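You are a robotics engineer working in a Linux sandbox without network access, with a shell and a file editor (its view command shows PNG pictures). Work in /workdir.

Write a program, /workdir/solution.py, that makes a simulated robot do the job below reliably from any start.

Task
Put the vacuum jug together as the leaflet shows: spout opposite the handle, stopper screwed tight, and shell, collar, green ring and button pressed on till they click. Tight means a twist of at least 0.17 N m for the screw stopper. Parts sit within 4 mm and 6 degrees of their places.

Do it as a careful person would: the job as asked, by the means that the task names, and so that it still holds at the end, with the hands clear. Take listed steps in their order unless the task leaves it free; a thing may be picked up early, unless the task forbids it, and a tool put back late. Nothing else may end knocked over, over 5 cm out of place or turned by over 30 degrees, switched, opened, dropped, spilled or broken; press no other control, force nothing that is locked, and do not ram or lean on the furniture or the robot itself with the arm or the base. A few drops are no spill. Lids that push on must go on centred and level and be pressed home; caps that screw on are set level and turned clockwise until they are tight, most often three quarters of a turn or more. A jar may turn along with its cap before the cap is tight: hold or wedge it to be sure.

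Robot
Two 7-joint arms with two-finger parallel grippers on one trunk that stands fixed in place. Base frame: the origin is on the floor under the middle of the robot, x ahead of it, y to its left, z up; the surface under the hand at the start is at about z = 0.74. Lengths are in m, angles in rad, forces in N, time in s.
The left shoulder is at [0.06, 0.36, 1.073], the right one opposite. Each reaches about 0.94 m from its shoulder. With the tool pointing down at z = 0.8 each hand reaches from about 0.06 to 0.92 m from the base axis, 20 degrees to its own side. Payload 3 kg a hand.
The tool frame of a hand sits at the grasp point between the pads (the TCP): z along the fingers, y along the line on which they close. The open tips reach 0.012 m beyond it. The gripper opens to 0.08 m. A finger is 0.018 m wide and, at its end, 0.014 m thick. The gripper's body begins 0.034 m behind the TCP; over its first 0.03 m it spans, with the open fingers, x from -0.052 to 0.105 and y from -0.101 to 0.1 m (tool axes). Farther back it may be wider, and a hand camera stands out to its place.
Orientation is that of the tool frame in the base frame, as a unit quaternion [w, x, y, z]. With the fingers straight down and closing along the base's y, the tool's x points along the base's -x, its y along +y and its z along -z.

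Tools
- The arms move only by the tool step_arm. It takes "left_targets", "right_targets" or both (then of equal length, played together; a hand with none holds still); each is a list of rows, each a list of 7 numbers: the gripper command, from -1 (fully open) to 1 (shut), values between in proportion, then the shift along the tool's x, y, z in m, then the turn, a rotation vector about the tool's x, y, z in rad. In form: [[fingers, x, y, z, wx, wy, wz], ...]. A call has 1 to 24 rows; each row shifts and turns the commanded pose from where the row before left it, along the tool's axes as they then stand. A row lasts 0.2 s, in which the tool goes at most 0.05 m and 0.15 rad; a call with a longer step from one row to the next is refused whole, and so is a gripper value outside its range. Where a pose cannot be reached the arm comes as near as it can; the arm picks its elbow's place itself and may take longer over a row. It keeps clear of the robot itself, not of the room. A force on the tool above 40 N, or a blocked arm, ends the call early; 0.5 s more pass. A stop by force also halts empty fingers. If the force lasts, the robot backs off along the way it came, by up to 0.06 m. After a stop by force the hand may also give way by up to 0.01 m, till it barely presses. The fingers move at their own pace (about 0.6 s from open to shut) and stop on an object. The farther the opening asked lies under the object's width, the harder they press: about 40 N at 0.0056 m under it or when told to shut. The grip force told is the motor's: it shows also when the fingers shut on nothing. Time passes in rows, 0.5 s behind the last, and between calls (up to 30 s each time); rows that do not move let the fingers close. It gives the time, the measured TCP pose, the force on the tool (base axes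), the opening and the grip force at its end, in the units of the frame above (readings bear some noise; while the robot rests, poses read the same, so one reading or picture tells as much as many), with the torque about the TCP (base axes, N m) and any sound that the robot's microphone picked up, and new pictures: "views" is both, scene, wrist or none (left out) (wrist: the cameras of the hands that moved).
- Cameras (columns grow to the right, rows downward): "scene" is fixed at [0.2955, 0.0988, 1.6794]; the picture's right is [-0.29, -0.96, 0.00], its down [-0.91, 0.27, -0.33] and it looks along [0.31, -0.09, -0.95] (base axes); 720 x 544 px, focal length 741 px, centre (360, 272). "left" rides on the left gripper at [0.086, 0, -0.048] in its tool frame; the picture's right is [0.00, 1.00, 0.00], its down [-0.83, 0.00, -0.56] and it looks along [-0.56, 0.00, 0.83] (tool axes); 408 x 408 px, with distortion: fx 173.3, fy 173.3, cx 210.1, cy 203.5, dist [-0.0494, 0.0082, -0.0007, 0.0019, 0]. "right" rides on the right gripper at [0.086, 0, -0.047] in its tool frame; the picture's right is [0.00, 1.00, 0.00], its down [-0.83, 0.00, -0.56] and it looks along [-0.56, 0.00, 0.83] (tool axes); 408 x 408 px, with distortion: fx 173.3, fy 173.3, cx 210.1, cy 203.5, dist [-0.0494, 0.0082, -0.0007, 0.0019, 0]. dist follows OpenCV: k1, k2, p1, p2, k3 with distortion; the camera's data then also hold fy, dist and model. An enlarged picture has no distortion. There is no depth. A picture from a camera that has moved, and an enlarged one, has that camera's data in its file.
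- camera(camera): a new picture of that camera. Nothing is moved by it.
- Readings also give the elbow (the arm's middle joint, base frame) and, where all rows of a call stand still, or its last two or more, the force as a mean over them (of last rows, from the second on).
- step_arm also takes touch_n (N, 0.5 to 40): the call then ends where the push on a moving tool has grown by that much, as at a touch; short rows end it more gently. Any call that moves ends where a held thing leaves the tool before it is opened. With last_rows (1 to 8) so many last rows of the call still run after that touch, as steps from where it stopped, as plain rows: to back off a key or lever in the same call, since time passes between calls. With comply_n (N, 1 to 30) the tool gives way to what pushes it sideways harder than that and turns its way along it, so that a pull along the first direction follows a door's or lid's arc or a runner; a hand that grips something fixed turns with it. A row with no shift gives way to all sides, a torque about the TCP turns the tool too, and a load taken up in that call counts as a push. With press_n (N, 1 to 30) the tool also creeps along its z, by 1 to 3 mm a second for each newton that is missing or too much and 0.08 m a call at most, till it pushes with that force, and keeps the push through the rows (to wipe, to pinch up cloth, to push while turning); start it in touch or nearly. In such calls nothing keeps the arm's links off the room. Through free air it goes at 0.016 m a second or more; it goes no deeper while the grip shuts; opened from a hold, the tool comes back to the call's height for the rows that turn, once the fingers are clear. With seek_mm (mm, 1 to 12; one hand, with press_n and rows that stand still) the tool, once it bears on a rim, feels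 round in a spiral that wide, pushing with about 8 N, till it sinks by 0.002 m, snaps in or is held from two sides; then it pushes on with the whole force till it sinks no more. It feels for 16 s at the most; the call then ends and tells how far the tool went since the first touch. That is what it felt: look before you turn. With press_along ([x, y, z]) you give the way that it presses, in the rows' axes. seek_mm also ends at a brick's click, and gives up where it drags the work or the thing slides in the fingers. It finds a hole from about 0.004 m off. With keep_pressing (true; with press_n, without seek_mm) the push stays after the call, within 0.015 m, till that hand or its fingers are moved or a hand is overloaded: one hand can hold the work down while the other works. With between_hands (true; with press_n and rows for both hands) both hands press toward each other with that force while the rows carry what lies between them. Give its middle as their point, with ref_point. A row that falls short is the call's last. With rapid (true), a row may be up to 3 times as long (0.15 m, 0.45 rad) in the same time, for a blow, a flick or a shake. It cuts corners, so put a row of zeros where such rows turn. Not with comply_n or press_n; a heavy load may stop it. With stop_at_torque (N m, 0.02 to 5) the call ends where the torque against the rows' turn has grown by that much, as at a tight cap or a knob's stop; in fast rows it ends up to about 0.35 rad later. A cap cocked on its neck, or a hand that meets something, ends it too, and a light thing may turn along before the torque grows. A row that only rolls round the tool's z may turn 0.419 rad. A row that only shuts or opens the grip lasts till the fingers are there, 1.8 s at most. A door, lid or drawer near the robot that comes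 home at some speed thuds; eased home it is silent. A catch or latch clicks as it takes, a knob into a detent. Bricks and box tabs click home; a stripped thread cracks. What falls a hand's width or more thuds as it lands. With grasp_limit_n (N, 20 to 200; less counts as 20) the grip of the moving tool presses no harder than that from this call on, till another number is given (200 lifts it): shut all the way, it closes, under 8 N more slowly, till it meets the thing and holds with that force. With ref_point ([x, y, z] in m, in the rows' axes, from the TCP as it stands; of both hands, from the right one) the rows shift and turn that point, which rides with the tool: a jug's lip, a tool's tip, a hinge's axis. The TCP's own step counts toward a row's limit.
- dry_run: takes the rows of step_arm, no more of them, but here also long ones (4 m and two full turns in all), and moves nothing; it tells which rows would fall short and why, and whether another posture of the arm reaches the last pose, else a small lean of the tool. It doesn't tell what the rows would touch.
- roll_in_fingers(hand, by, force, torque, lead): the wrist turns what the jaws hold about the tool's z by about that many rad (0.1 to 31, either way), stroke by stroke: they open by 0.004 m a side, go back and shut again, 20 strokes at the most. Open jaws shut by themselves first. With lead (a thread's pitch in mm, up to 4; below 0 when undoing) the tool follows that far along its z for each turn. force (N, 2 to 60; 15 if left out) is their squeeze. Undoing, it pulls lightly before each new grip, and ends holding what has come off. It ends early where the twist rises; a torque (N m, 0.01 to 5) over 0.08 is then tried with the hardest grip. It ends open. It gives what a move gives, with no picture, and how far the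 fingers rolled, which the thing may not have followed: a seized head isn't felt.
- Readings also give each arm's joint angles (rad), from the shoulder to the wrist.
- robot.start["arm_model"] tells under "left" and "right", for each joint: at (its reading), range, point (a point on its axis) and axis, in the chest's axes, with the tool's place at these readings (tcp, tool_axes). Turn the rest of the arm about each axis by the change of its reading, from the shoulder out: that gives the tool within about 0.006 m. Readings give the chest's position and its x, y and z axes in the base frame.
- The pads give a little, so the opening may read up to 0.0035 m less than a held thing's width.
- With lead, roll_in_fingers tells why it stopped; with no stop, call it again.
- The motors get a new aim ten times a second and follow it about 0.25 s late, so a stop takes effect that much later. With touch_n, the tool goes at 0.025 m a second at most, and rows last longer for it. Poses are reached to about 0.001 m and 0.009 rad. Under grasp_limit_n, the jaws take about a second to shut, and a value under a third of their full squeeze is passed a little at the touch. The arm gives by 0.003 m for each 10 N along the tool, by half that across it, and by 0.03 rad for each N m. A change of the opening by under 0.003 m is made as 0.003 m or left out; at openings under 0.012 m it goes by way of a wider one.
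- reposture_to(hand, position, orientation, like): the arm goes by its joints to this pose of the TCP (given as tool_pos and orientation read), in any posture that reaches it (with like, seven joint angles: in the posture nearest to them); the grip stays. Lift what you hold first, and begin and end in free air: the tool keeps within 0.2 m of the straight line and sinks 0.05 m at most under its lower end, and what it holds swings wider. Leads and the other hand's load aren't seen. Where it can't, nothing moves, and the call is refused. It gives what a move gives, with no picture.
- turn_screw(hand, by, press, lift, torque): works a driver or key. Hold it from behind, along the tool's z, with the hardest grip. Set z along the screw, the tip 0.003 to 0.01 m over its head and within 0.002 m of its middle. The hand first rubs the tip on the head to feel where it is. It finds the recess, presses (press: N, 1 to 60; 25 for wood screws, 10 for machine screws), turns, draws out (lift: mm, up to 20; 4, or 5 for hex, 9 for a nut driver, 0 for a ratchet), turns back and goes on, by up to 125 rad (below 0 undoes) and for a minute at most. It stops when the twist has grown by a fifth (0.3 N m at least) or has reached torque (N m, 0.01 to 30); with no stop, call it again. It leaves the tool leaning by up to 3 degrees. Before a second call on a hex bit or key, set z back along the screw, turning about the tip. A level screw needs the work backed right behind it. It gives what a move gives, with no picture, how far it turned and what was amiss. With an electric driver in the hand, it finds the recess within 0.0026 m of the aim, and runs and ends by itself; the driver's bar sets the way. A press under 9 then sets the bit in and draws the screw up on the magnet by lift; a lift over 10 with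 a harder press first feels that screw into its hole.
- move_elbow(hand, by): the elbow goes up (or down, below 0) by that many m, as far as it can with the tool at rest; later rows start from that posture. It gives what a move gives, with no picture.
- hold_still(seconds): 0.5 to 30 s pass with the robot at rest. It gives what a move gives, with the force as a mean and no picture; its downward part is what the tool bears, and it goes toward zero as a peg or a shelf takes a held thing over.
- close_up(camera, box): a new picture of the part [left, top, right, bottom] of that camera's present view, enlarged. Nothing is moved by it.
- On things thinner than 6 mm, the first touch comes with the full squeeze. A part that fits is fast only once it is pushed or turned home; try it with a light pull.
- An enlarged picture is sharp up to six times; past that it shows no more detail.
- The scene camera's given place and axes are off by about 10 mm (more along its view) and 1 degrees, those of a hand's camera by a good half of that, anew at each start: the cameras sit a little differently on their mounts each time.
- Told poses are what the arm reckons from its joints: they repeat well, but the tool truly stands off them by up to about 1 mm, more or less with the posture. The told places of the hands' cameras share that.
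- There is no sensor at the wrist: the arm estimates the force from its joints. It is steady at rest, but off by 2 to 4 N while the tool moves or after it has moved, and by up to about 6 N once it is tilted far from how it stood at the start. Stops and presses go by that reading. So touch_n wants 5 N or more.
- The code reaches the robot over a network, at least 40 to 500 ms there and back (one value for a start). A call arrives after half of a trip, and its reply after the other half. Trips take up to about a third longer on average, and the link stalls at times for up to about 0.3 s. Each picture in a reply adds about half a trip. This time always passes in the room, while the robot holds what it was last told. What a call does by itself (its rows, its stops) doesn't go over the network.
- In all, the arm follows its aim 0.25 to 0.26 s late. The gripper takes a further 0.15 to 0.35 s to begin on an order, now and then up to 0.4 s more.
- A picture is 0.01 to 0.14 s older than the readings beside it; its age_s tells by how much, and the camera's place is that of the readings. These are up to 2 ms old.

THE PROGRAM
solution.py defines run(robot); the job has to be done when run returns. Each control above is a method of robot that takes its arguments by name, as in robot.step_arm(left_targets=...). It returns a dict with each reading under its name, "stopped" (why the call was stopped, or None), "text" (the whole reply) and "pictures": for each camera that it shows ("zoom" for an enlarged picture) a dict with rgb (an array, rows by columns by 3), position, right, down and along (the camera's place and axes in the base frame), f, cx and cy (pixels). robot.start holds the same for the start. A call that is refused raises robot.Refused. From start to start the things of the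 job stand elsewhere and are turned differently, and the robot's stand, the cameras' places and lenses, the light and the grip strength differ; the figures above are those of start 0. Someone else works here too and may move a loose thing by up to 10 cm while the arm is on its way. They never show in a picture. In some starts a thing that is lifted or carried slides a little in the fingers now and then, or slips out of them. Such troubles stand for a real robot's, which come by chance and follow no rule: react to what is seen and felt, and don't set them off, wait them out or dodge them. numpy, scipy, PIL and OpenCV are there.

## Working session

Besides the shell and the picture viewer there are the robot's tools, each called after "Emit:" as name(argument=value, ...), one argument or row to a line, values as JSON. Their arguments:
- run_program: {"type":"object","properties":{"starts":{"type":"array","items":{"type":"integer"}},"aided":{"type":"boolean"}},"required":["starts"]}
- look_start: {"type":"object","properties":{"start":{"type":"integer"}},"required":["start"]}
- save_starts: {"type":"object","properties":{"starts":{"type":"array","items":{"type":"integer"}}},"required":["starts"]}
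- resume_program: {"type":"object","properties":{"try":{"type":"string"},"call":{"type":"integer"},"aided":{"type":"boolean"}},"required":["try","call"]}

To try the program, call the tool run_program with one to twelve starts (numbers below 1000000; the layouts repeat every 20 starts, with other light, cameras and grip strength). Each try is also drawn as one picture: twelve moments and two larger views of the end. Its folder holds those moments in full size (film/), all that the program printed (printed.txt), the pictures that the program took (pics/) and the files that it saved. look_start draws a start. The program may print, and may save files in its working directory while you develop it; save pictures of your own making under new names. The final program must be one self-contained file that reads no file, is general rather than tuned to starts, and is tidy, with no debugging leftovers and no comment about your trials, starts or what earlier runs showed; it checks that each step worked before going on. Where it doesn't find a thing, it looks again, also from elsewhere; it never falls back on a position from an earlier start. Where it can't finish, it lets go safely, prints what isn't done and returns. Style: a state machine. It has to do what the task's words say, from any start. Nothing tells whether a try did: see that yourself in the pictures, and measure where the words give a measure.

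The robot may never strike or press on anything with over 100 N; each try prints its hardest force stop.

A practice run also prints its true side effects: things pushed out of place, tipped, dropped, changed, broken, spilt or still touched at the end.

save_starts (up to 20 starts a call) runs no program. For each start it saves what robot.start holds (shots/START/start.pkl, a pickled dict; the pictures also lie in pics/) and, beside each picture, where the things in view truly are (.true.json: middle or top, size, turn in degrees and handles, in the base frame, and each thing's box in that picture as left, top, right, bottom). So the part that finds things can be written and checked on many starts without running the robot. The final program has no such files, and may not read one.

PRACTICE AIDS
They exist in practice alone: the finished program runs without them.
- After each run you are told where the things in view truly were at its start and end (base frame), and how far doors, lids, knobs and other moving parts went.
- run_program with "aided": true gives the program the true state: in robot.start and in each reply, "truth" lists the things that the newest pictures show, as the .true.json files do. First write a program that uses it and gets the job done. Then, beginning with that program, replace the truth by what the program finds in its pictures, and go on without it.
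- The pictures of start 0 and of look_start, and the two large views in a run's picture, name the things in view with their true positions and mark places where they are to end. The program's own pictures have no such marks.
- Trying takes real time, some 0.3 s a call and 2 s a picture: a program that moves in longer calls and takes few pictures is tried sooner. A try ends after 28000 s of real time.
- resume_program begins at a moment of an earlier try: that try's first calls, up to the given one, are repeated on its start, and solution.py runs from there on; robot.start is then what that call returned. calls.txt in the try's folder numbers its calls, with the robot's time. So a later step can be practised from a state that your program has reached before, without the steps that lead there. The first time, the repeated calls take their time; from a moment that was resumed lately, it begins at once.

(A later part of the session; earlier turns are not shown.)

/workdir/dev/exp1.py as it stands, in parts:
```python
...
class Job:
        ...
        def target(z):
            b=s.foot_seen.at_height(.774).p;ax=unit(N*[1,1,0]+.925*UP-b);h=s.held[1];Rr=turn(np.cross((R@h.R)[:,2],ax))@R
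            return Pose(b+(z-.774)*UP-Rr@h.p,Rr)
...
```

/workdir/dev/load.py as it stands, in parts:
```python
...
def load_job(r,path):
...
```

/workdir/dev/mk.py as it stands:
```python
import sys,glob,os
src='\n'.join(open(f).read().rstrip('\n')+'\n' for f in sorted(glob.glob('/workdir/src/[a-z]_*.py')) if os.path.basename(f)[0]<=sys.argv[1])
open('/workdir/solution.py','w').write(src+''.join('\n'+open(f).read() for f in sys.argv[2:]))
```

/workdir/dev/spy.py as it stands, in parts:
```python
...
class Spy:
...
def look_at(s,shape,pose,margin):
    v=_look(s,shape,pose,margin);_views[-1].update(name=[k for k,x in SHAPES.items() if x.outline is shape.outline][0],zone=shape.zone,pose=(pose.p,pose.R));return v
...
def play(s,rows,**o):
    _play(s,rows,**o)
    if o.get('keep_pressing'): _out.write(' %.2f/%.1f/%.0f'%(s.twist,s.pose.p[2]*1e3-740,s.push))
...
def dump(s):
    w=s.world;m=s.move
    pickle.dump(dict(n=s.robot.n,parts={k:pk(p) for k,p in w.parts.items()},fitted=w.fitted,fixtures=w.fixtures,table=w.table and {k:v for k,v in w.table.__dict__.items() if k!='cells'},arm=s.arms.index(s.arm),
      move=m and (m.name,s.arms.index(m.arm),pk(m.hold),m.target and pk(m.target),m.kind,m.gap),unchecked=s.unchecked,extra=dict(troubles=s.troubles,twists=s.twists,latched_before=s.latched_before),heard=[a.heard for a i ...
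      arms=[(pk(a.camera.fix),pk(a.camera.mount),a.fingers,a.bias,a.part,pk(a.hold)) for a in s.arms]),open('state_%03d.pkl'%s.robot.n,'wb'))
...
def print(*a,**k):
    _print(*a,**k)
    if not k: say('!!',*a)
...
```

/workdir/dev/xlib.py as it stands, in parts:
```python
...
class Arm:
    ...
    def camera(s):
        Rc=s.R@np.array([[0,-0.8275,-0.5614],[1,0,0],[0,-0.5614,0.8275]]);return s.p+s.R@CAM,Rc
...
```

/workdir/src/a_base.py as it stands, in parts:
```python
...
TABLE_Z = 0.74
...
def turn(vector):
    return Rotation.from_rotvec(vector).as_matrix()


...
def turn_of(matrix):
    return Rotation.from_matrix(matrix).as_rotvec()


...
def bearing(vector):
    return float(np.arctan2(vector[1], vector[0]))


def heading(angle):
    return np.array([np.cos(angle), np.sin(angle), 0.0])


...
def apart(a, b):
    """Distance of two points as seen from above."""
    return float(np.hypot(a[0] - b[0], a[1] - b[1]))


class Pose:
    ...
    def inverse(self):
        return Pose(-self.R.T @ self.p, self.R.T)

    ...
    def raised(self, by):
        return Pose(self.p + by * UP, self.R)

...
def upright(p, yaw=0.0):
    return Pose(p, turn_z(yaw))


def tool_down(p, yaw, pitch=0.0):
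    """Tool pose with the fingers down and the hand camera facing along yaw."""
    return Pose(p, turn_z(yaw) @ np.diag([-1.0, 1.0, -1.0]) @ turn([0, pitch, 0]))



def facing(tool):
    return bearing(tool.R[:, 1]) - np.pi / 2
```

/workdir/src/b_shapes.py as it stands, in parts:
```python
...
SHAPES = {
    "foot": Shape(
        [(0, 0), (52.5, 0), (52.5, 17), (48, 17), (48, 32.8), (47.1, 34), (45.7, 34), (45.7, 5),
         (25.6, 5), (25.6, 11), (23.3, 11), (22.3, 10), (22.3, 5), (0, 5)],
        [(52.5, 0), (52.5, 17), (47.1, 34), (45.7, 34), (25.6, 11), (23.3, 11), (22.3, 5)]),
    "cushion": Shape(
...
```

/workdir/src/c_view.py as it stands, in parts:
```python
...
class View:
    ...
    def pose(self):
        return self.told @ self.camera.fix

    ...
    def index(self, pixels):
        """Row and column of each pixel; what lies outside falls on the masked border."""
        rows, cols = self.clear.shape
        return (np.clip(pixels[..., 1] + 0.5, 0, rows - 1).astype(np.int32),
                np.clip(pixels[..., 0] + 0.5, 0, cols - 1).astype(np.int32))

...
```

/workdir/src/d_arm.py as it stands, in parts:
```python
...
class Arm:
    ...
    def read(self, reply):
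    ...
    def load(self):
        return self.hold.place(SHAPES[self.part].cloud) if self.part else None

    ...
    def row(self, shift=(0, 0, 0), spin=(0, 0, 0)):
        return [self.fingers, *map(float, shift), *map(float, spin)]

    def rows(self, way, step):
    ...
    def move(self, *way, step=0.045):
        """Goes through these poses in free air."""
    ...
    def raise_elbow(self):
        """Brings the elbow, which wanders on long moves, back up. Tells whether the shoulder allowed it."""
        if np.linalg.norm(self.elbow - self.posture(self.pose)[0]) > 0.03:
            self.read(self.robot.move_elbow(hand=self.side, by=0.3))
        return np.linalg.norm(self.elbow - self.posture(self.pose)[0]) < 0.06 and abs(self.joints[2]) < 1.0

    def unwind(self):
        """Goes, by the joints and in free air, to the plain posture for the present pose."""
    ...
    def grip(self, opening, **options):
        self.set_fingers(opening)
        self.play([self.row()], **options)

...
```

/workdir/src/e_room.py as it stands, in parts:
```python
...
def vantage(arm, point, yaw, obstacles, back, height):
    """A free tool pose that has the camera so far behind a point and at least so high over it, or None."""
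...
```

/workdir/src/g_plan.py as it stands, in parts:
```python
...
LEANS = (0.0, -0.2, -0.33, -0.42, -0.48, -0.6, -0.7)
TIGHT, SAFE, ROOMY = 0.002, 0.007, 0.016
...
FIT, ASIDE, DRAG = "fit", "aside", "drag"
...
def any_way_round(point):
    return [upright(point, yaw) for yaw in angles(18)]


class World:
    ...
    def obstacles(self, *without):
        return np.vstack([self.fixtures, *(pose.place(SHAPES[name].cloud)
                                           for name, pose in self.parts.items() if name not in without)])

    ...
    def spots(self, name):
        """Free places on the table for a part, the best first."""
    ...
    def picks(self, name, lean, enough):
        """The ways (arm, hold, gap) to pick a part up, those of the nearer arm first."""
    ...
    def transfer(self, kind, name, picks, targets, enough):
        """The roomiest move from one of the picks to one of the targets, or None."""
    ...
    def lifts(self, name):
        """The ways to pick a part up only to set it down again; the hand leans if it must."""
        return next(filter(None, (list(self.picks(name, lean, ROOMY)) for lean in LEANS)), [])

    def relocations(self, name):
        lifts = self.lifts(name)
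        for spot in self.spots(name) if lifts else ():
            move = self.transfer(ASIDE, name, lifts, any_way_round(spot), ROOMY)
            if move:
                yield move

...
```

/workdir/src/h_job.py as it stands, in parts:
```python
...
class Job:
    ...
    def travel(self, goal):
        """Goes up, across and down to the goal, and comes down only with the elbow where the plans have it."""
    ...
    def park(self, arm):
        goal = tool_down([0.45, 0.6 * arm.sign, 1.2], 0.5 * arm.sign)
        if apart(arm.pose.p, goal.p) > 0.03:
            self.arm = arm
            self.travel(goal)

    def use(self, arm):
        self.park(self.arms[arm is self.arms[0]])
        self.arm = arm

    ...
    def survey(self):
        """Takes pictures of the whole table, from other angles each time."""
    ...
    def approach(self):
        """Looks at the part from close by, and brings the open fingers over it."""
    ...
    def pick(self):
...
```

```bash
cd /workdir; cat dev/load.py dev/x1.py dev/st.py; ls runs/051_start118 runs/051_start114; head -12 runs/051_start118/calls.txt | cut -c1-160; python3 - <<'E'
import json,glob
print(json.dumps(json.load(open(sorted(glob.glob('/workdir/shots/0/pics/*scene*.true.json'))[0])))[:1200])
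E
```

```text
# ---------------------------------------------------------------- dev loader
def load_job(r,path):
    d=pickle.load(open(path,'rb'));P=lambda x:Pose(*x)
    st=r.start
    if not st.get('pictures') or set(st['pictures'])<{'left','right'} or 'left' not in st['pictures'] or 'right' not in st['pictures']:
        pics={k:r.camera(camera=k)['pictures'][k] for k in('left','right')}
        o=r.hold_still(seconds=.5);o['pictures']=pics;r.start=o
    j=Job(r);w=j.world
    w.parts={k:P(p) for k,p in d['parts'].items()};w.fitted=d['fitted'];w.fixtures=d['fixtures']
    w.table=TableMap.__new__(TableMap);w.table.__dict__.update(d['table']);w.table.cells=cells(TableMap.AREA,TableMap.CELL)
    for a,(fix,mount,f,bias,part,hold) in zip(j.arms,d['arms']):
        a.camera.fix,a.camera.mount,a.camera.calibrated,a.fingers,a.bias,a.part,a.hold=P(fix),P(mount),True,f,bias,part,P(hold);a.read(r.start)
    j.arm=j.arms[d['arm']];m=d['move']
    j.move=m and Move({True:FIT,False:ASIDE}.get(m[4],m[4]),m[0],j.arms[m[1]],P(m[2]),m[3] and P(m[3]),m[5]);j.unchecked=d['unchecked']
    for k,v in d.get('extra',{}).items(): setattr(j,k,v)
    for a,h in zip(j.arms,d.get('heard',[])): a.heard=h
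    return j
def run(robot):
    r=Spy(robot);j=load_job(r,'/workdir/runs/046_start88/state_426.pkl');arm=j.arm=j.arms[1]
    def st(tag,o=None):
        o=o or robot.hold_still(seconds=.5);arm.read(o)
        print(tag,'t%.1f'%o['t'],mm(arm.pose.p),'dev',mm(np.array(o['right_elbow'])-arm.posture(arm.pose)[0]),np.round(o['right_joint angles'],2),[l[:200] for l in o['text'].split('\n') if not l.startswith(('left','right_','right j','chest','t:'))])
    def el(by=.3):
        try: st('elbow',robot.move_elbow(hand='right',by=by))
        except robot.Refused as e: print('refused',e)
    st('start');j.travel(tool_down([.6,-.15,1.05],facing(arm.pose)));st('up');el();el()
    x,y,z,w=Rotation.from_matrix(arm.pose.R).as_quat()
    b=bearing(arm.pose.p-arm.shoulder)
    st('repo',robot.reposture_to(hand='right',position=(arm.pose.p-arm.bias).tolist(),orientation=[w,x,y,z],like=[b,.3,0,1.8,0,1.,float(arm.posture(arm.pose)[2])]));el()
    for p,yaw in (([.6,-.15,1.05],1.5),([.6,-.15,1.05],-.5),([.45,-.6,1.2],-.5),([.3,-.1,1.0],2.),([.65,-.13,.9],.7)):
        j.travel(tool_down(p,yaw));st('go');el()
from harness import *
import pickle
def load_world(path,i=0):
    d=pickle.load(open(path,'rb'));P=lambda x:Pose(*x)
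    r=FakeRobot(i);arms=[Arm(r,'left'),Arm(r,'right')];w=World(arms)
    w.parts={k:P(p) for k,p in d['parts'].items()};w.fitted=d['fitted'];w.fixtures=d['fixtures']
    w.table=TableMap.__new__(TableMap);w.table.__dict__.update(d['table']);w.table.cells=cells(TableMap.AREA,TableMap.CELL)
    return w
def plot(w,i=None,name='/workdir/v/a.png',S=800):
    im=np.full((int(1.45*S),int(1.0*S),3),255,np.uint8);px=lambda p:(int((p[0]-.1)*S),int((.6-p[1])*S))
    for c,r in zip(w.table.cells.reshape(-1,3)[::1],w.table.room.ravel()):
        if r<=0: cv2.circle(im,px(c),2,(225,225,225),-1)
    for p in w.fixtures: cv2.circle(im,px(p),2,(0,0,255),-1)
    for k,p in w.parts.items():
        for q in p.place(SHAPES[k].cloud): cv2.circle(im,px(q),1,(0,0,0),-1)
    if i is not None:
        for p in true_fixtures(true_things(i)): cv2.circle(im,px(p),1,(0,160,0),-1)
    cv2.imwrite(name,cv2.rotate(im,cv2.ROTATE_90_COUNTERCLOCKWISE))
runs/051_start114:
calls.txt
film
film.png
joints.pkl
log.txt
pics
printed.txt
solution.py
state_064.pkl
state_087.pkl
state_107.pkl
state_122.pkl
state_137.pkl
state_150.pkl
state_171.pkl
state_183.pkl
state_227.pkl
state_240.pkl
state_257.pkl
state_271.pkl
state_304.pkl
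state_316.pkl
state_332.pkl
state_344.pkl
state_429.pkl
state_441.pkl
state_465.pkl
state_478.pkl
state_499.pkl
views.pkl

runs/051_start118:
calls.txt
film
film.png
joints.pkl
log.txt
pics
printed.txt
solution.py
state_067.pkl
state_087.pkl
state_109.pkl
state_127.pkl
state_142.pkl
state_154.pkl
state_173.pkl
state_192.pkl
state_204.pkl
state_235.pkl
state_248.pkl
state_263.pkl
state_276.pkl
state_308.pkl
state_321.pkl
state_340.pkl
state_352.pkl
state_426.pkl
state_437.pkl
state_461.pkl
state_474.pkl
state_496.pkl
views.pkl
1 2.9 s step_arm
2 5.3 s step_arm
3 5.5 s camera
4 8.2 s step_arm
5 8.4 s camera
6 11.1 s step_arm
7 11.3 s camera
8 13.8 s step_arm
9 14.0 s camera
10 18.3 s step_arm
11 19.6 s move_elbow
12 21.1 s step_arm
{"time_s": 0.0, "things": [{"name": "jug foot", "centre": [0.626, 0.016, 0.757], "size": [0.105, 0.105, 0.034], "yaw": -93.0, "tilt": 0, "foot_top_z": [0.74, 0.774], "box": [305, 201, 385, 280]}, {"name": "liner cushion", "centre": [0.533, -0.083, 0.748], "size": [0.043, 0.043, 0.016], "yaw": -13.0, "tilt": 0, "foot_top_z": [0.74, 0.756], "box": [423, 265, 457, 300]}, {"name": "mirrored flask liner", "centre": [0.714, 0.221, 0.822], "size": [0.086, 0.086, 0.164], "yaw": -39.0, "tilt": 0, "foot_top_z": [0.74, 0.904], "box": [185, 174, 210, 252]}, {"name": "neck seal", "centre": [0.466, 0.048, 0.747], "size": [0.049, 0.049, 0.014], "yaw": 33.0, "tilt": 0, "foot_top_z": [0.74, 0.754], "box": [340, 342, 379, 382]}, {"name": "tea leaf basket", "centre": [0.677, -0.076, 0.781], "size": [0.039, 0.039, 0.083], "yaw": 84.0, "tilt": 0, "foot_top_z": [0.74, 0.823], "box": [385, 160, 415, 199]}, {"name": "steel jug shell", "centre": [0.553, 0.23, 0.781], "size": [0.154, 0.105, 0.168], "yaw": -96.0, "tilt": 90, "foot_top_z": [0.697, 0.864], "handles": [[0.558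, 0.287, 0.749]], "box": [149, 249, 259, 403]}, {"name": "spout collar", "centre": [0.57, -0.178, 0.763], "size": [0.08, 0.06, 0.047], "ya
```

```bash
cd /workdir; cat > dev/x20.py <<'E'
LONG={'foot':'jug foot','cushion':'liner cushion','liner':'mirrored flask liner','seal':'neck seal','basket':'tea leaf basket','shell':'steel jug shell','collar':'spout collar','stopper':'screw stopper','ring':'marker ring','button':'pouring button'}
def truth(r,name):
    o=r.camera(camera='scene');T=o['truth'];T=T['things'] if isinstance(T,dict) and 'things' in T else T
    if isinstance(T,dict): T=[t for v in T.values() for t in (v['things'] if isinstance(v,dict) else v)]
    return next((t for t in T if t['name']==LONG[name]),None)
def drop(j,r,name,spot,lean,h):
    w=j.world
    j.move=w.transfer(ASIDE,name,w.lifts(name),any_way_round(np.r_[spot,TABLE_Z]),ROOMY)
    j.approach();j.pick();arm=j.arm
    j.travel(j.move.target.raised(h+.03)@arm.hold.inverse())
    arm.move(arm.pose@Pose(R=turn([0,lean,0])));arm.move(arm.pose.raised(-.03))
    arm.part=None;arm.grip(.08);arm.move(arm.pose.raised(.12));arm.move(tool_down(arm.pose.p,facing(arm.pose)));j.park(arm)
    t=truth(r,name);print(name,lean,h,spot,t and {k:t[k] for k in('centre','yaw','tilt')})
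    if t: w.parts[name]=upright(np.r_[t['centre'][:2],TABLE_Z])
def run(robot):
    r=Spy(robot);j=load_job(r,'/workdir/runs/051_start118/state_067.pkl');w=j.world
    try:
        for name,lean,h in [('seal',-1.2,.15),('button',-1.0,.15),('ring',-1.3,.15),('stopper',-1.2,.12),('collar',-1.2,.12),('basket',-.4,.12),('cushion',-1.2,.15)]:
            try:
                spot=next(w.relocations(name)).target.p[:2];drop(j,r,name,spot,lean,h)
            except (Trouble,StopIteration) as e: print(name,'trouble',e)
        j.survey();print('survey views',len(_views))
        for name in ('seal','button','ring','stopper','collar','basket','cushion'):
            p=w.parts[name].p;arm=min(j.arms,key=lambda a:apart(a.shoulder,p));j.use(arm)
            for sw,back,h in ((0,0.,.2),(.9,.1,.16)):
                tool=vantage(arm,p,bearing(p-arm.shoulder)+sw*arm.sign,w.obstacles(),back,h)
                if tool: j.travel(tool);arm.look_at(SHAPES[name],upright(p),.03)
    finally: pickle.dump(_views,open('views.pkl','wb'))
E
python3 dev/mk.py h dev/spy.py dev/load.py dev/x20.py
```

```text
(no output)
```

Emit:
resume_program(
  try="051_start118",
  call=67,
  aided=true,
)

```text
start 118: the program crashed; ended at 202 s after 45 calls; force stops 0; side effects: vj button is still touched; picture: runs/052_start118/film.png
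truly, at the start (base frame, m): jug foot middle [0.46, -0.024, 0.757], turned 168.0 degrees; liner cushion middle [0.428, -0.173, 0.748], turned 87.0 degrees; mirrored flask liner middle [0.499, 0.178, 0.822], turned -17.0 degrees; neck seal middle [0.555, -0.284, 0.747], turned 174.0 degrees; tea leaf basket middle [0.361, -0.205, 0.781], turned 11.0 degrees; steel jug shell middle [0.355, 0.203, 0.781], turned 174.0 degrees; spout collar middle [0.535, -0.162, 0.763], turned 125.0 degrees; screw stopper middle [0.299, 0.056, 0.762], turned 26.0 degrees; marker ring middle [0.331, -0.285, 0.745], turned -70.0 degrees; pouring button middle [0.252, -0.238, 0.751], turned -41.0 degrees; oval serving board middle [0.568, -0.56, 0.832], turned -90.0 degrees; oval serving board middle [0.626, -0.56, 0.832], turned -90.0 degrees; oval serving board middle [0.684, -0.56, 0.832], turned -90.0 degrees; board holder middle [0.654, -0.56, 0.777], turned -90.0 degrees; oval serving board middle [0.742, -0.56, 0.832], turned -90.0 degrees
truly, at the end (base frame, m): jug foot middle [0.46, -0.024, 0.757], turned 168.0 degrees; liner cushion middle [0.428, -0.173, 0.748], turned 87.0 degrees; mirrored flask liner middle [0.499, 0.178, 0.822], turned -17.0 degrees; neck seal middle [0.521, -0.295, 0.747], turned 135.0 degrees; tea leaf basket middle [0.361, -0.205, 0.781], turned 11.0 degrees; steel jug shell middle [0.355, 0.203, 0.781], turned 174.0 degrees; spout collar middle [0.535, -0.162, 0.763], turned 125.0 degrees; screw stopper middle [0.299, 0.056, 0.762], turned 26.0 degrees; marker ring middle [0.331, -0.285, 0.745], turned -70.0 degrees; pouring button middle [-0.042, -0.251, 0.751], turned -18.0 degrees; oval serving board middle [0.568, -0.56, 0.832], turned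 -90.0 degrees; oval serving board middle [0.626, -0.56, 0.832], turned -90.0 degrees; oval serving board middle [0.684, -0.56, 0.832], turned -90.0 degrees
seal -1.2 0.15 [ 0.48 -0.31] {'centre': [0.521, -0.295, 0.747], 'yaw': 135.0, 'tilt': 0}
button trouble the left arm did not get where it was sent
ring trouble the fingers have missed the ring
stopper trouble the left arm did not get where it was sent
collar trouble the left arm did not get where it was sent
basket trouble the left arm did not get where it was sent
cushion trouble 
Traceback (most recent call last):
  File "solution.py", line 1961, in run
    j.survey();print('survey views',len(_views))
    ~~~~~~~~^^
  File "solution.py", line 1873, in g
    del _q[:];b=before and before(s,*a,**k);r=f(s,*a,**k)
                                              ~^^^^^^^^^^
  File "solution.py", line 1475, in survey
    self.travel(tool_down([x, y * arm.sign - 0.01, 1.1], yaw, pitch))
    ~~~~~~~~~~~^^^^^^^^^^^^^^^^^^^^^^^^^^^^^^^^^^^^^^^^^^^^^^^^^^^^^^
  File "solution.py", line 1308, in travel
    arm.move(*way)
    ~~~~~~~~^^^^^^
  File "solution.py", line 682, in move
    self.play(batch)
    ~~~~~~~~~^^^^^^^
  File "solution.py", line 1884, in play
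    _play(s,rows,**o)
    ~~~~~^^^^^^^^^^^^
  File "solution.py", line 673, in play
    raise Trouble(f"the {part} has left the fingers")
<run_path>.Trouble: the button has left the fingers
```

```bash
cd /workdir; cut -c1-260 runs/052_start118/log.txt | head -50
```

```text
approach c3 t121 seal right aside[ 0.48 -0.31] gap 19 lean 0.00
   measure seal [1.2 0.4 0.5] z0.5 tilt 0.000 q 0.97 0.97 0.82 0.96 0.87 v1
   descend 34.5 short 0.1 F-0.1
   hold [-0.   0.2 -0.1] [ 1.4 -0.6 -0. ] w11.5 q 0.85 v2
      # 22 ['heard: thud'] z287.9 F-0.1 w80.0
!! seal -1.2 0.15 [ 0.48 -0.31] {'centre': [0.521, -0.295, 0.747], 'yaw': 135.0, 'tilt': 0}
approach c24 t161 button left aside[ 0.28 -0.09] gap 11 lean 0.20
   measure button [1.  1.8 0.7] z0.7 tilt 0.000 q 0.93 0.93 0.78 0.92 0.82 v4
   descend 35.2 short 0.1 F2.3
   hold [ 0.   0.1 -0.4] [ 0.6 -5.7 -0. ] w26.6 q 0.40 0.61 v5
!! button trouble the left arm did not get where it was sent
approach c39 t192 ring left aside[ 0.34 -0.35] gap 18 lean 0.20
      # DRY 40 left hand would fall short: row 4, 5, 6, 7, 8, 9, 10, 11, 12, 13, 14, 15, 16 (row 4: joint 3, 6 at its end (1 is at the shoulder); short by 0.016 m and 0.262 rad; another posture of the arm reaches the last pose)
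!! ring trouble the fingers have missed the ring
approach c41 t194 stopper right aside[ 0.3  -0.09] gap 13 lean 0.00
!! stopper trouble the left arm did not get where it was sent
approach c42 t197 collar right aside[ 0.6  -0.17] gap 30 lean 0.00
!! collar trouble the left arm did not get where it was sent
approach c43 t198 basket right aside[ 0.3  -0.13] gap 30 lean 0.00
!! basket trouble the left arm did not get where it was sent
!! cushion trouble 
survey c44 t199
      # 45 ['heard: thud, thud'] z316.0 F1.7 w80.0
```

View /workdir/runs/052_start118/film.png

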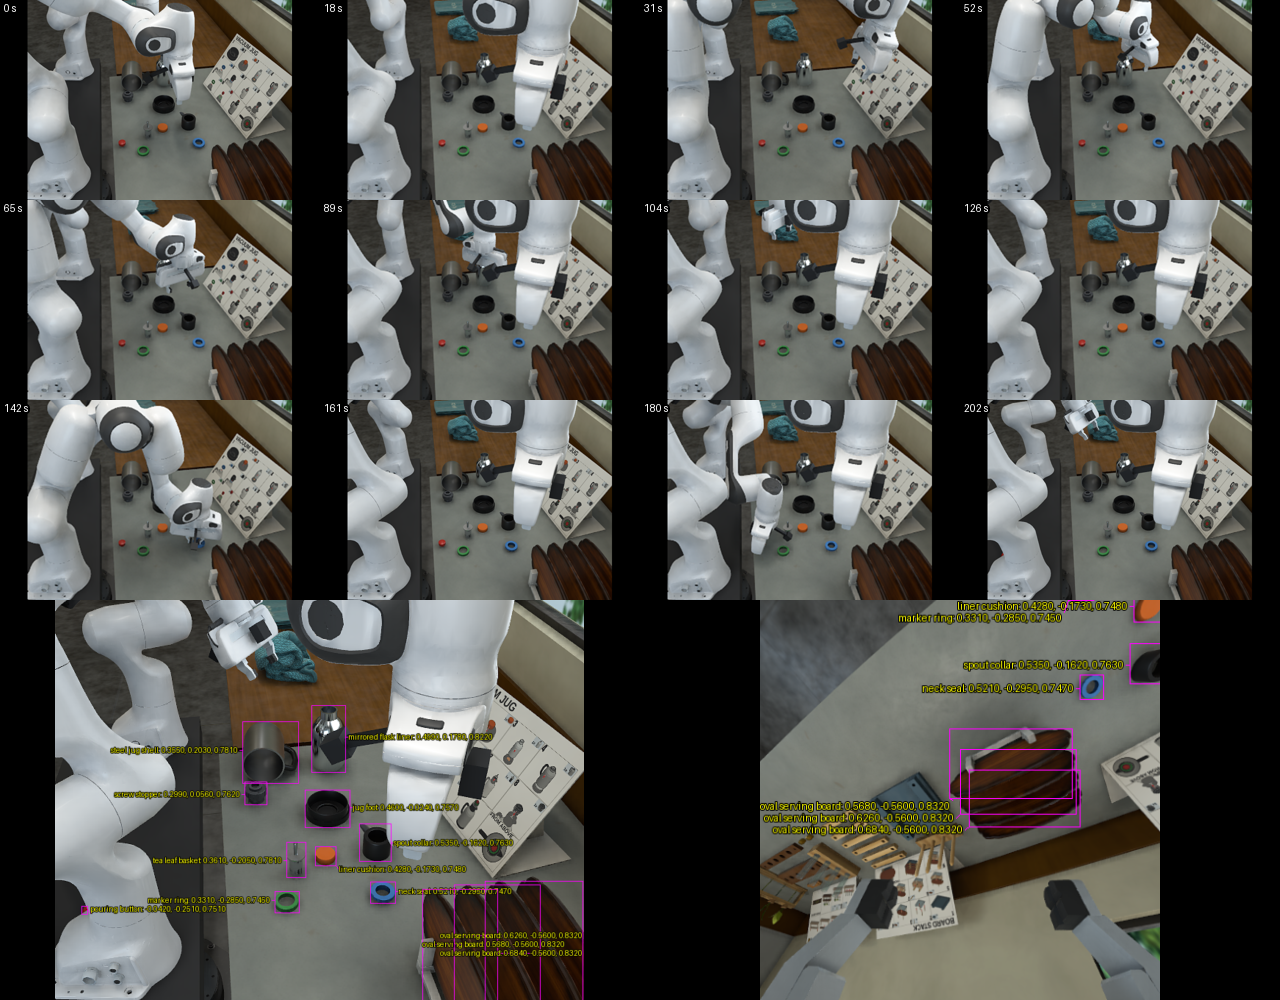

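```bash
cd /workdir; grep -l "did not get where" runs/04[5-9]*/log.txt runs/05[01]*/log.txt; python3 - <<'E'
s=open('/workdir/dev/x20.py').read()
a=s.index("    j.move=w.transfer");b=s.index("    t=truth(r,name)")
s=s[:a]+'''    j.move=w.transfer(ASIDE,name,[l for l in w.lifts(name) if l[0] is j.arms[1]],any_way_round(np.r_[spot,TABLE_Z]),ROOMY)
    j.approach();j.pick();arm=j.arm
    b=bearing(np.r_[spot,0]-arm.shoulder);tool=tool_down(np.r_[spot,TABLE_Z+h],b,lean)
    j.travel(tool_down(np.r_[spot,TABLE_Z+.3],b));arm.move(tool.raised(.08),tool)
    arm.part=None;arm.grip(.08);arm.move(tool.raised(.12),tool_down(np.r_[spot,TABLE_Z+.3],b));j.park(arm)
'''+s[b:]
s=s.replace("[('seal',-1.2,.15),('button',-1.0,.15),('ring',-1.3,.15),('stopper',-1.2,.12),('collar',-1.2,.12),('basket',-.4,.12),('cushion',-1.2,.15)]","[('seal',1.4,.15),('collar',1.3,.12),('ring',1.5,.15),('basket',.6,.14),('button',1.1,.15),('stopper',1.3,.12),('cushion',1.4,.15)]")
s=s.replace("spot=next(w.relocations(name)).target.p[:2]","spot=next(p for p in w.spots(name) if p[1]<.05 and apart(p,j.arms[1].shoulder)>.33)[:2]").replace("except (Trouble,StopIteration) as e: print(name,'trouble',e)","except (StopIteration,AttributeError) as e: print(name,'trouble',e)")
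open('/workdir/dev/x20.py','w').write(s)
E
python3 dev/mk.py h dev/spy.py dev/load.py dev/x20.py
```

```text
(no output)
```

Emit:
resume_program(
  try="051_start118",
  call=67,
  aided=true,
)

```text
start 118: the program crashed; ended at 185 s after 37 calls; force stops 0; side effects: vj collar is still touched; picture: runs/053_start118/film.png
truly, at the start (base frame, m): jug foot middle [0.46, -0.024, 0.757], turned 168.0 degrees; liner cushion middle [0.428, -0.173, 0.748], turned 87.0 degrees; mirrored flask liner middle [0.499, 0.178, 0.822], turned -17.0 degrees; neck seal middle [0.555, -0.284, 0.747], turned 174.0 degrees; tea leaf basket middle [0.361, -0.205, 0.781], turned 11.0 degrees; steel jug shell middle [0.355, 0.203, 0.781], turned 174.0 degrees; spout collar middle [0.535, -0.162, 0.763], turned 125.0 degrees; screw stopper middle [0.299, 0.056, 0.762], turned 26.0 degrees; marker ring middle [0.331, -0.285, 0.745], turned -70.0 degrees; pouring button middle [0.252, -0.238, 0.751], turned -41.0 degrees; oval serving board middle [0.568, -0.56, 0.832], turned -90.0 degrees; oval serving board middle [0.626, -0.56, 0.832], turned -90.0 degrees; oval serving board middle [0.684, -0.56, 0.832], turned -90.0 degrees; board holder middle [0.654, -0.56, 0.777], turned -90.0 degrees; oval serving board middle [0.742, -0.56, 0.832], turned -90.0 degrees
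truly, at the end (base frame, m): jug foot middle [0.46, -0.024, 0.757], turned 168.0 degrees; liner cushion middle [0.428, -0.173, 0.748], turned 87.0 degrees; mirrored flask liner middle [0.499, 0.178, 0.822], turned -17.0 degrees; neck seal middle [0.442, -0.346, 0.747], turned 154.0 degrees; tea leaf basket middle [0.361, -0.205, 0.781], turned 11.0 degrees; steel jug shell middle [0.355, 0.203, 0.781], turned 174.0 degrees; spout collar middle [0.567, -0.191, 0.949], turned -160.0 degrees; screw stopper middle [0.299, 0.056, 0.762], turned 26.0 degrees; marker ring middle [0.331, -0.285, 0.745], turned -70.0 degrees; pouring button middle [0.252, -0.238, 0.751], turned -41.0 degrees; jug leaflet middle [0.821, -0.071, 0.873], turned -82.0 degrees; oval serving board middle [0.568, -0.56, 0.832], turned -90.0 degrees; oval serving board middle [0.626, -0.56, 0.832], turned -90.0 degrees; oval serving board middle [0.684, -0.56, 0.832], turned -90.0 degrees; board holder middle [0.654, -0.56, 0.777], turned -90.0 degrees; oval serving board middle [0.742, -0.56, 0.832], turned -90.0 degrees
seal 1.4 0.15 [ 0.48 -0.31] {'centre': [0.442, -0.346, 0.747], 'yaw': 154.0, 'tilt': 0}
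Traceback (most recent call last):
  File "solution.py", line 1959, in run
    spot=next(p for p in w.spots(name) if p[1]<.05 and apart(p,j.arms[1].shoulder)>.33)[:2];drop(j,r,name,spot,lean,h)
                                                                                            ~~~~^^^^^^^^^^^^^^^^^^^^^^
  File "solution.py", line 1950, in drop
    j.travel(tool_down(np.r_[spot,TABLE_Z+.3],b));arm.move(tool.raised(.08),tool)
                                                  ~~~~~~~~^^^^^^^^^^^^^^^^^^^^^^^
  File "solution.py", line 685, in move
    raise Trouble(f"the {self.side} arm did not get where it was sent")
<run_path>.Trouble: the right arm did not get where it was sent
```

```bash
cd /workdir; cat > dev/x21.py <<'E'
def run(robot):
    r=Spy(robot);j=load_job(r,'/workdir/runs/051_start118/state_067.pkl');w=j.world
    for arm in j.arms: j.park(arm);arm.unwind()
    for arm in j.arms:
        for x,z in ((.5,1.2),(.42,1.15),(.55,1.1)):
            out=[]
            for roll in range(-180,180,45):
                R=turn([-arm.sign*np.pi/2,0,0])@tool_down([0,0,0],np.radians(roll)).R
                goal=Pose([x,arm.sign*.0,z],R);s=arm.pose
                sp=turn_of(s.R.T@goal.R)
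                way=[Pose(s.p+k*(goal.p-s.p),s.R@turn(k*sp)) for k in np.arange(1,13)/12]
                way=[s,*way];steps=[a.inverse()@b for a,b in zip(way,way[1:])]
                t=robot.dry_run(**{f'{arm.side}_targets':[arm.row(q.p,turn_of(q.R)) for q in steps]})['text']
                out.append('%d:%s'%(roll,'OK' if 'every row is in reach' in t else 'alt' if 'another posture' in t else 'no'))
            print(arm.side,x,z,R[:,2].round(1),*out)
E
python3 dev/mk.py h dev/spy.py dev/load.py dev/x21.py; python3 - <<'E'
import pickle
s=pickle.load(open('/workdir/shots/0/start.pkl','rb'))
m=s['arm_model']['left']
print(m.keys() if isinstance(m,dict) else len(m))
for j in m['joints']: print(j)
E
```

```text
dict_keys(['at', 'range', 'point', 'axis', 'slides', 'tcp', 'tool_axes'])Traceback (most recent call last):
  File "<stdin>", line 5, in <module>
KeyError: 'joints'
```

Emit:
resume_program(
  try="051_start118",
  call=67,
  aided=true,
)

```text
start 118: the program ran to its end; ended at 143 s after 55 calls; force stops 0; side effects: none; picture: runs/054_start118/film.png
truly, at the start (base frame, m): jug foot middle [0.46, -0.024, 0.757], turned 168.0 degrees; liner cushion middle [0.428, -0.173, 0.748], turned 87.0 degrees; mirrored flask liner middle [0.499, 0.178, 0.822], turned -17.0 degrees; neck seal middle [0.555, -0.284, 0.747], turned 174.0 degrees; tea leaf basket middle [0.361, -0.205, 0.781], turned 11.0 degrees; steel jug shell middle [0.355, 0.203, 0.781], turned 174.0 degrees; spout collar middle [0.535, -0.162, 0.763], turned 125.0 degrees; screw stopper middle [0.299, 0.056, 0.762], turned 26.0 degrees; marker ring middle [0.331, -0.285, 0.745], turned -70.0 degrees; pouring button middle [0.252, -0.238, 0.751], turned -41.0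 degrees; oval serving board middle [0.568, -0.56, 0.832], turned -90.0 degrees; oval serving board middle [0.626, -0.56, 0.832], turned -90.0 degrees; oval serving board middle [0.684, -0.56, 0.832], turned -90.0 degrees; board holder middle [0.654, -0.56, 0.777], turned -90.0 degrees; oval serving board middle [0.742, -0.56, 0.832], turned -90.0 degrees
truly, at the end (base frame, m): jug foot middle [0.46, -0.024, 0.757], turned 168.0 degrees; liner cushion middle [0.428, -0.173, 0.748], turned 87.0 degrees; mirrored flask liner middle [0.499, 0.178, 0.822], turned -17.0 degrees; neck seal middle [0.555, -0.284, 0.747], turned 174.0 degrees; tea leaf basket middle [0.361, -0.205, 0.781], turned 11.0 degrees; steel jug shell middle [0.355, 0.203, 0.781], turned 174.0 degrees; spout collar middle [0.535, -0.162, 0.763], turned 125.0 degrees; screw stopper middle [0.299, 0.056, 0.762], turned 26.0 degrees; marker ring middle [0.331, -0.285, 0.745], turned -70.0 degrees; pouring button middle [0.252, -0.238, 0.751], turned -41.0 degrees; oval serving board middle [0.568, -0.56, 0.832], turned -90.0 degrees; oval serving board middle [0.626, -0.56, 0.832], turned -90.0 degrees; oval serving board middle [0.684, -0.56, 0.832], turned -90.0 degrees
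left 0.5 1.2 [ 0. -1. -0.] -180:alt -135:OK -90:OK -45:OK 0:OK 45:OK 90:OK 135:OK
left 0.42 1.15 [ 0. -1. -0.] -180:alt -135:OK -90:OK -45:OK 0:OK 45:OK 90:OK 135:OK
left 0.55 1.1 [ 0. -1. -0.] -180:alt -135:OK -90:OK -45:OK 0:OK 45:OK 90:OK 135:OK
right 0.5 1.2 [ 0.  1. -0.] -180:alt -135:OK -90:OK -45:OK 0:OK 45:OK 90:OK 135:OK
right 0.42 1.15 [ 0.  1. -0.] -180:alt -135:OK -90:OK -45:OK 0:OK 45:OK 90:OK 135:OK
right 0.55 1.1 [ 0.  1. -0.] -180:alt -135:OK -90:OK -45:OK 0:OK 45:OK 90:OK 135:OK
```

```bash
cd /workdir; python3 - <<'E'
s=open('/workdir/dev/x20.py').read()
a=s.index("    b=bearing(np.r_[spot,0]");b=s.index("    t=truth(r,name)")
s=s[:a]+'''    b=np.pi/2;hi=tool_down(np.r_[spot,TABLE_Z+.36],b);tool=Pose(np.r_[spot,TABLE_Z+h],turn([lean,0,0])@hi.R)
    j.travel(hi);arm.play(arm.rows([Pose(hi.p,tool.R),tool],.045)[:24]);arm.play([arm.row()]*2)
    arm.part=None;arm.grip(.08);arm.play(arm.rows([Pose(hi.p,arm.pose.R),hi],.045)[:24]);arm.raise_elbow();j.park(arm)
'''+s[b:]
s=s.replace("[('seal',1.4,.15),('collar',1.3,.12),('ring',1.5,.15),('basket',.6,.14),('button',1.1,.15),('stopper',1.3,.12),('cushion',1.4,.15)]","[('seal',1.9,.22),('collar',1.4,.2),('ring',1.9,.22),('basket',.6,.2),('button',1.5,.2),('stopper',1.4,.2),('cushion',1.7,.2)]")
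s=s.replace("if p[1]<.05 and","if -.25<p[1]<.1 and p[0]<.62 and").replace("('centre','yaw','tilt')","('centre','yaw','tilt','foot_top_z')")
open('/workdir/dev/x20.py','w').write(s)
E
python3 dev/mk.py h dev/spy.py dev/load.py dev/x20.py
```

```text
(no output)
```

Emit:
resume_program(
  try="051_start118",
  call=67,
  aided=true,
)

```text
start 118: the program crashed; ended at 184 s after 36 calls; force stops 0; side effects: none; picture: runs/055_start118/film.png
truly, at the start (base frame, m): jug foot middle [0.46, -0.024, 0.757], turned 168.0 degrees; liner cushion middle [0.428, -0.173, 0.748], turned 87.0 degrees; mirrored flask liner middle [0.499, 0.178, 0.822], turned -17.0 degrees; neck seal middle [0.555, -0.284, 0.747], turned 174.0 degrees; tea leaf basket middle [0.361, -0.205, 0.781], turned 11.0 degrees; steel jug shell middle [0.355, 0.203, 0.781], turned 174.0 degrees; spout collar middle [0.535, -0.162, 0.763], turned 125.0 degrees; screw stopper middle [0.299, 0.056, 0.762], turned 26.0 degrees; marker ring middle [0.331, -0.285, 0.745], turned -70.0 degrees; pouring button middle [0.252, -0.238, 0.751], turned -41.0 degrees; oval serving board middle [0.568, -0.56, 0.832], turned -90.0 degrees; oval serving board middle [0.626, -0.56, 0.832], turned -90.0 degrees; oval serving board middle [0.684, -0.56, 0.832], turned -90.0 degrees; board holder middle [0.654, -0.56, 0.777], turned -90.0 degrees; oval serving board middle [0.742, -0.56, 0.832], turned -90.0 degrees
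truly, at the end (base frame, m): jug foot middle [0.46, -0.024, 0.757], turned 168.0 degrees; liner cushion middle [0.428, -0.173, 0.748], turned 87.0 degrees; mirrored flask liner middle [0.499, 0.178, 0.822], turned -17.0 degrees; neck seal middle [0.352, 0.089, 0.747], turned -159.0 degrees; tea leaf basket middle [0.361, -0.205, 0.781], turned 11.0 degrees; steel jug shell middle [0.355, 0.203, 0.781], turned 174.0 degrees; spout collar middle [0.535, -0.163, 0.763], turned 125.0 degrees; screw stopper middle [0.288, 0.08, 0.762], turned 51.0 degrees; marker ring middle [0.331, -0.285, 0.745], turned -70.0 degrees; pouring button middle [0.252, -0.238, 0.751], turned -41.0 degrees; jug leaflet middle [0.821, -0.071, 0.873], turned -82.0 degrees; oval serving board middle [0.568, -0.56, 0.832], turned -90.0 degrees; oval serving board middle [0.626, -0.56, 0.832], turned -90.0 degrees; board holder middle [0.654, -0.56, 0.777], turned -90.0 degrees; oval serving board middle [0.684, -0.56, 0.832], turned -90.0 degrees; oval serving board middle [0.742, -0.56, 0.832], turned -90.0 degrees
seal 1.9 0.22 [ 0.3  -0.09] {'centre': [0.352, 0.089, 0.747], 'yaw': -159.0, 'tilt': 180, 'foot_top_z': [0.74, 0.754]}
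Traceback (most recent call last):
  File "solution.py", line 1959, in run
    spot=next(p for p in w.spots(name) if -.25<p[1]<.1 and p[0]<.62 and apart(p,j.arms[1].shoulder)>.33)[:2];drop(j,r,name,spot,lean,h)
                                                                                                             ~~~~^^^^^^^^^^^^^^^^^^^^^^
  File "solution.py", line 1948, in drop
    j.approach();j.pick();arm=j.arm
                 ~~~~~~^^
  File "solution.py", line 1617, in pick
    arm.move(arm.pose.raised(0.16 if pose.tilt > 1 else 0.03), step=0.012)
    ~~~~~~~~^^^^^^^^^^^^^^^^^^^^^^^^^^^^^^^^^^^^^^^^^^^^^^^^^^^^^^^^^^^^^^
  File "solution.py", line 682, in move
    self.play(batch)
    ~~~~~~~~~^^^^^^^
  File "solution.py", line 1884, in play
    _play(s,rows,**o)
    ~~~~~^^^^^^^^^^^^
  File "solution.py", line 673, in play
    raise Trouble(f"the {part} has left the fingers")
<run_path>.Trouble: the collar has left the fingers
```

```bash
cd /workdir; python3 - <<'E'
s=open('/workdir/dev/x20.py').read()
a=s.index("            try:\n");b=s.index("        j.survey()")
s=s[:a]+'''            for _ in range(2):
                try:
                    spot=next(p for p in w.spots(name) if -.3<p[1]<.1 and p[0]<.66 and apart(p,j.arms[1].shoulder)>.28)[:2];drop(j,r,name,spot,lean,h);break
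                except (StopIteration,AttributeError) as e: print(name,'trouble',e);break
                except Trouble as e:
                    print(name,e);a=j.arm;a.part=None;a.grip(.08);a.move(a.pose.raised(.1));j.park(a);t=truth(r,name);w.parts[name]=upright(np.r_[t['centre'][:2],TABLE_Z],np.radians(t['yaw']));print(t['tilt'])
                    if name=='collar': w.parts[name].p-=.01*heading(w.parts[name].yaw)
                    if t['tilt']: break
'''+s[b:]
s=s.replace("    t=truth(r,name);print(name,lean","    r.hold_still(seconds=3);t=truth(r,name);print(name,r.n,lean").replace("w.lifts(name) if l[0] is j.arms[1]]","next(filter(None,([l for l in w.picks(name,x,ROOMY) if l[0] is j.arms[1]] for x in LEANS)),[])]")
open('/workdir/dev/x20.py','w').write(s)
E
python3 dev/mk.py h dev/spy.py dev/load.py dev/x20.py
```

```text
(no output)
```

Emit:
resume_program(
  try="051_start118",
  call=67,
  aided=true,
)

```text
start 118: the program crashed; ended at 333 s after 107 calls; force stops 0; side effects: none; picture: runs/056_start118/film.png
truly, at the start (base frame, m): jug foot middle [0.46, -0.024, 0.757], turned 168.0 degrees; liner cushion middle [0.428, -0.173, 0.748], turned 87.0 degrees; mirrored flask liner middle [0.499, 0.178, 0.822], turned -17.0 degrees; neck seal middle [0.555, -0.284, 0.747], turned 174.0 degrees; tea leaf basket middle [0.361, -0.205, 0.781], turned 11.0 degrees; steel jug shell middle [0.355, 0.203, 0.781], turned 174.0 degrees; spout collar middle [0.535, -0.162, 0.763], turned 125.0 degrees; screw stopper middle [0.299, 0.056, 0.762], turned 26.0 degrees; marker ring middle [0.331, -0.285, 0.745], turned -70.0 degrees; pouring button middle [0.252, -0.238, 0.751], turned -41.0 degrees; oval serving board middle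 [0.568, -0.56, 0.832], turned -90.0 degrees; oval serving board middle [0.626, -0.56, 0.832], turned -90.0 degrees; oval serving board middle [0.684, -0.56, 0.832], turned -90.0 degrees; board holder middle [0.654, -0.56, 0.777], turned -90.0 degrees; oval serving board middle [0.742, -0.56, 0.832], turned -90.0 degrees
truly, at the end (base frame, m): 
seal 24 1.9 0.22 [ 0.64 -0.27] {'centre': [0.716, -0.318, 0.747], 'yaw': -103.0, 'tilt': 180, 'foot_top_z': [0.74, 0.754]}
collar 45 1.4 0.2 [ 0.58 -0.19] {'centre': [0.58, 0.048, 0.763], 'yaw': 92.0, 'tilt': 179, 'foot_top_z': [0.739, 0.787]}
ring 68 1.9 0.22 [ 0.56 -0.23] {'centre': [0.564, -0.256, 0.745], 'yaw': 108.0, 'tilt': 180, 'foot_top_z': [0.74, 0.751]}
basket 88 0.6 0.2 [ 0.3  -0.13] {'centre': [0.302, -0.085, 0.758], 'yaw': 15.0, 'tilt': 83, 'foot_top_z': [0.728, 0.788]}
button the button has left the fingers
Traceback (most recent call last):
  File "solution.py", line 1960, in run
    spot=next(p for p in w.spots(name) if -.3<p[1]<.1 and p[0]<.66 and apart(p,j.arms[1].shoulder)>.28)[:2];drop(j,r,name,spot,lean,h);break
                                                                                                            ~~~~^^^^^^^^^^^^^^^^^^^^^^
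  File "solution.py", line 1950, in drop
    j.travel(hi);arm.play(arm.rows([Pose(hi.p,tool.R),tool],.045)[:24]);arm.play([arm.row()]*2)
    ~~~~~~~~^^^^
  File "solution.py", line 1308, in travel
    arm.move(*way)
    ~~~~~~~~^^^^^^
  File "solution.py", line 682, in move
    self.play(batch)
    ~~~~~~~~~^^^^^^^
  File "solution.py", line 1884, in play
    _play(s,rows,**o)
    ~~~~~^^^^^^^^^^^^
  File "solution.py", line 673, in play
    raise Trouble(f"the {part} has left the fingers")
<run_path>.Trouble: the button has left the fingers

During handling of the above exception, another exception occurred:

Traceback (most recent call last):
  File "solution.py", line 1963, in run
    print(name,e);a=j.arm;a.part=None;a.grip(.08);a.move(a.pose.raised(.1));j.park(a);t=truth(r,name);w.parts[name]=upright(np.r_[t['centre'][:2],TABLE_Z],np.radians(t['yaw']));print(t['tilt'])
                                                                                                                                  ~^^^^^^^^^^
TypeError: 'NoneType' object is not subscriptable
```

```bash
cd /workdir; tail -12 runs/056_start118/log.txt | cut -c1-200; tail -3 runs/056_start118/calls.txt; python3 -c "
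import cv2;im=cv2.imread('/workdir/runs/056_start118/film.png');cv2.imwrite('/workdir/v/a.png',im[400:])"
```

```text
approach c68 t259 basket right aside[ 0.3  -0.13] gap 30 lean 0.00
   measure basket [0.9 0.4 0.5] z0.5 tilt 0.000 q 0.95 0.95 0.72 0.94 0.86 v11
   descend 35.4 short -0.1 F1.6
   hold [-0.  -0.1 -0.2] [ 3.2 -3.7 -0. ] w7.0 q 0.86 v12
      # 83 ['heard: thud'] z199.9 F2.2 w80.0
!! basket 88 0.6 0.2 [ 0.3  -0.13] {'centre': [0.302, -0.085, 0.758], 'yaw': 15.0, 'tilt': 83, 'foot_top_z': [0.728, 0.788]}
approach c88 t296 button right aside[ 0.62 -0.13] gap 21 lean 0.48
   measure button [ 0.9  0.1 -0.3] z-0.3 tilt 0.000 q 0.99 0.99 0.43 0.99 0.57 v14
   descend 34.9 short 0.2 F2.1
   hold [ 0.   0.1 -0.4] [-0.4 -0.3  0. ] w26.2 q 0.66 v15
      # 102 ['heard: thud', 'stopped in row 15 (right hand): the held thing left the tool'] z352.0 F1.2 w0.0
!! button the button has left the fingers
172 331.2 s step_arm
173 332.6 s move_elbow
174 332.8 s camera
```

View /workdir/v/a.png

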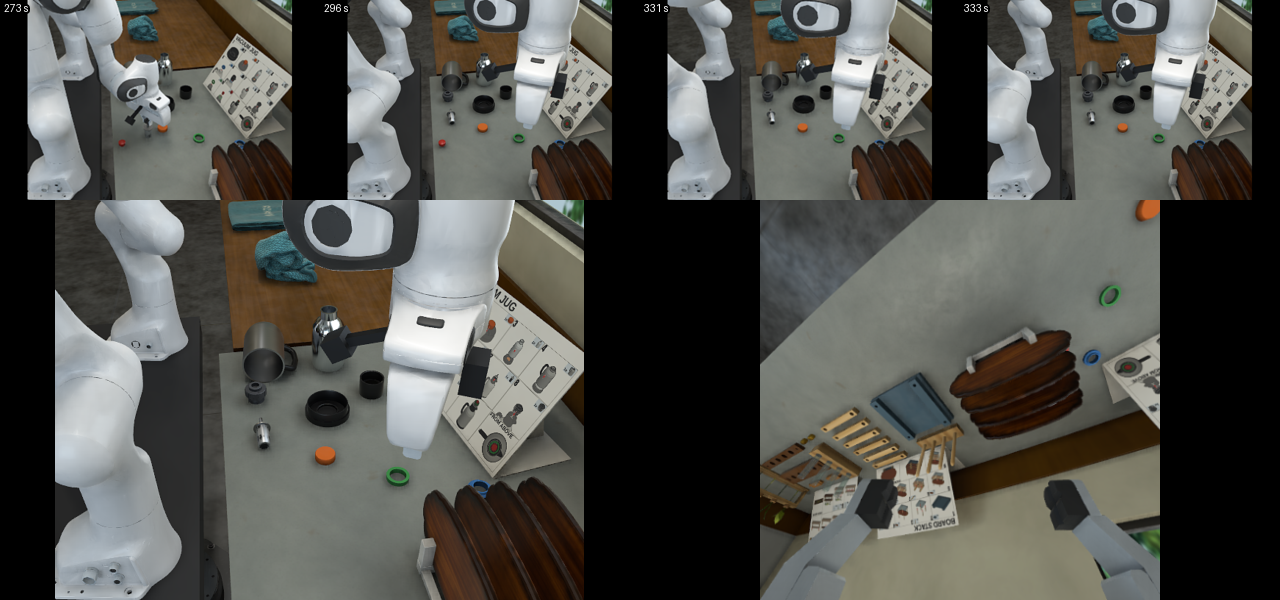

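```bash
cd /workdir; python3 - <<'E'
s=open('/workdir/dev/x20.py').read()
s=s[:s.index("def run(")]
open('/workdir/dev/xl2.py','w').write(s)
open('/workdir/dev/x22.py','w').write('''
def alltruth(o):
    T=o['truth'];T=T['things'] if isinstance(T,dict) and 'things' in T else T
    if isinstance(T,dict): T=[t for v in T.values() for t in (v['things'] if isinstance(v,dict) else v)]
    return {k:t for k in LONG for t in T if t['name']==LONG[k]}
def collect(j,r,names):
    w=j.world;TT={};cam=r.camera
    def camera(**a):
        o=cam(**a);TT.update(alltruth(o));return o
    r.camera=camera;n=len(_views);j.survey();print('survey views',n,len(_views));del r.camera
    for k,t in TT.items():
        print(k,t['centre'],t['yaw'],t['tilt'])
        if k in names: w.parts[k]=upright(np.r_[t['centre'][:2],TABLE_Z])
    for name in names:
        if name not in TT: continue
        p=w.parts[name].p;arm=min(j.arms,key=lambda a:apart(a.shoulder,p));j.use(arm)
        for sw,back,h in ((0,0.,.16),(.6,.09,.14),(-.9,.09,.14)):
            tool=vantage(arm,p,bearing(p-arm.shoulder)+sw*arm.sign,w.obstacles(),back,h)
            if tool: j.travel(tool);arm.look_at(SHAPES[name],upright(p),.03)
    pickle.dump(TT,open('truth.pkl','wb'))
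''')
open('/workdir/dev/x23.py','w').write('''
def run(robot):
    r=Spy(robot);j=load_job(r,'/workdir/runs/051_start118/state_067.pkl');w=j.world
    for k,p in dict(seal=(.716,-.318),collar=(.58,.048),ring=(.564,-.256),basket=(.302,-.085)).items(): w.parts[k]=upright([*p,TABLE_Z])
    try:
        drop(j,r,'stopper',np.array([.33,-.33]),1.3,.17)
        collect(j,r,['seal','button','ring','stopper','collar','basket','cushion'])
    finally: pickle.dump(_views,open('views.pkl','wb'))
''')
E
python3 dev/mk.py h dev/spy.py dev/load.py dev/xl2.py dev/x22.py dev/x23.py
```

```text
(no output)
```

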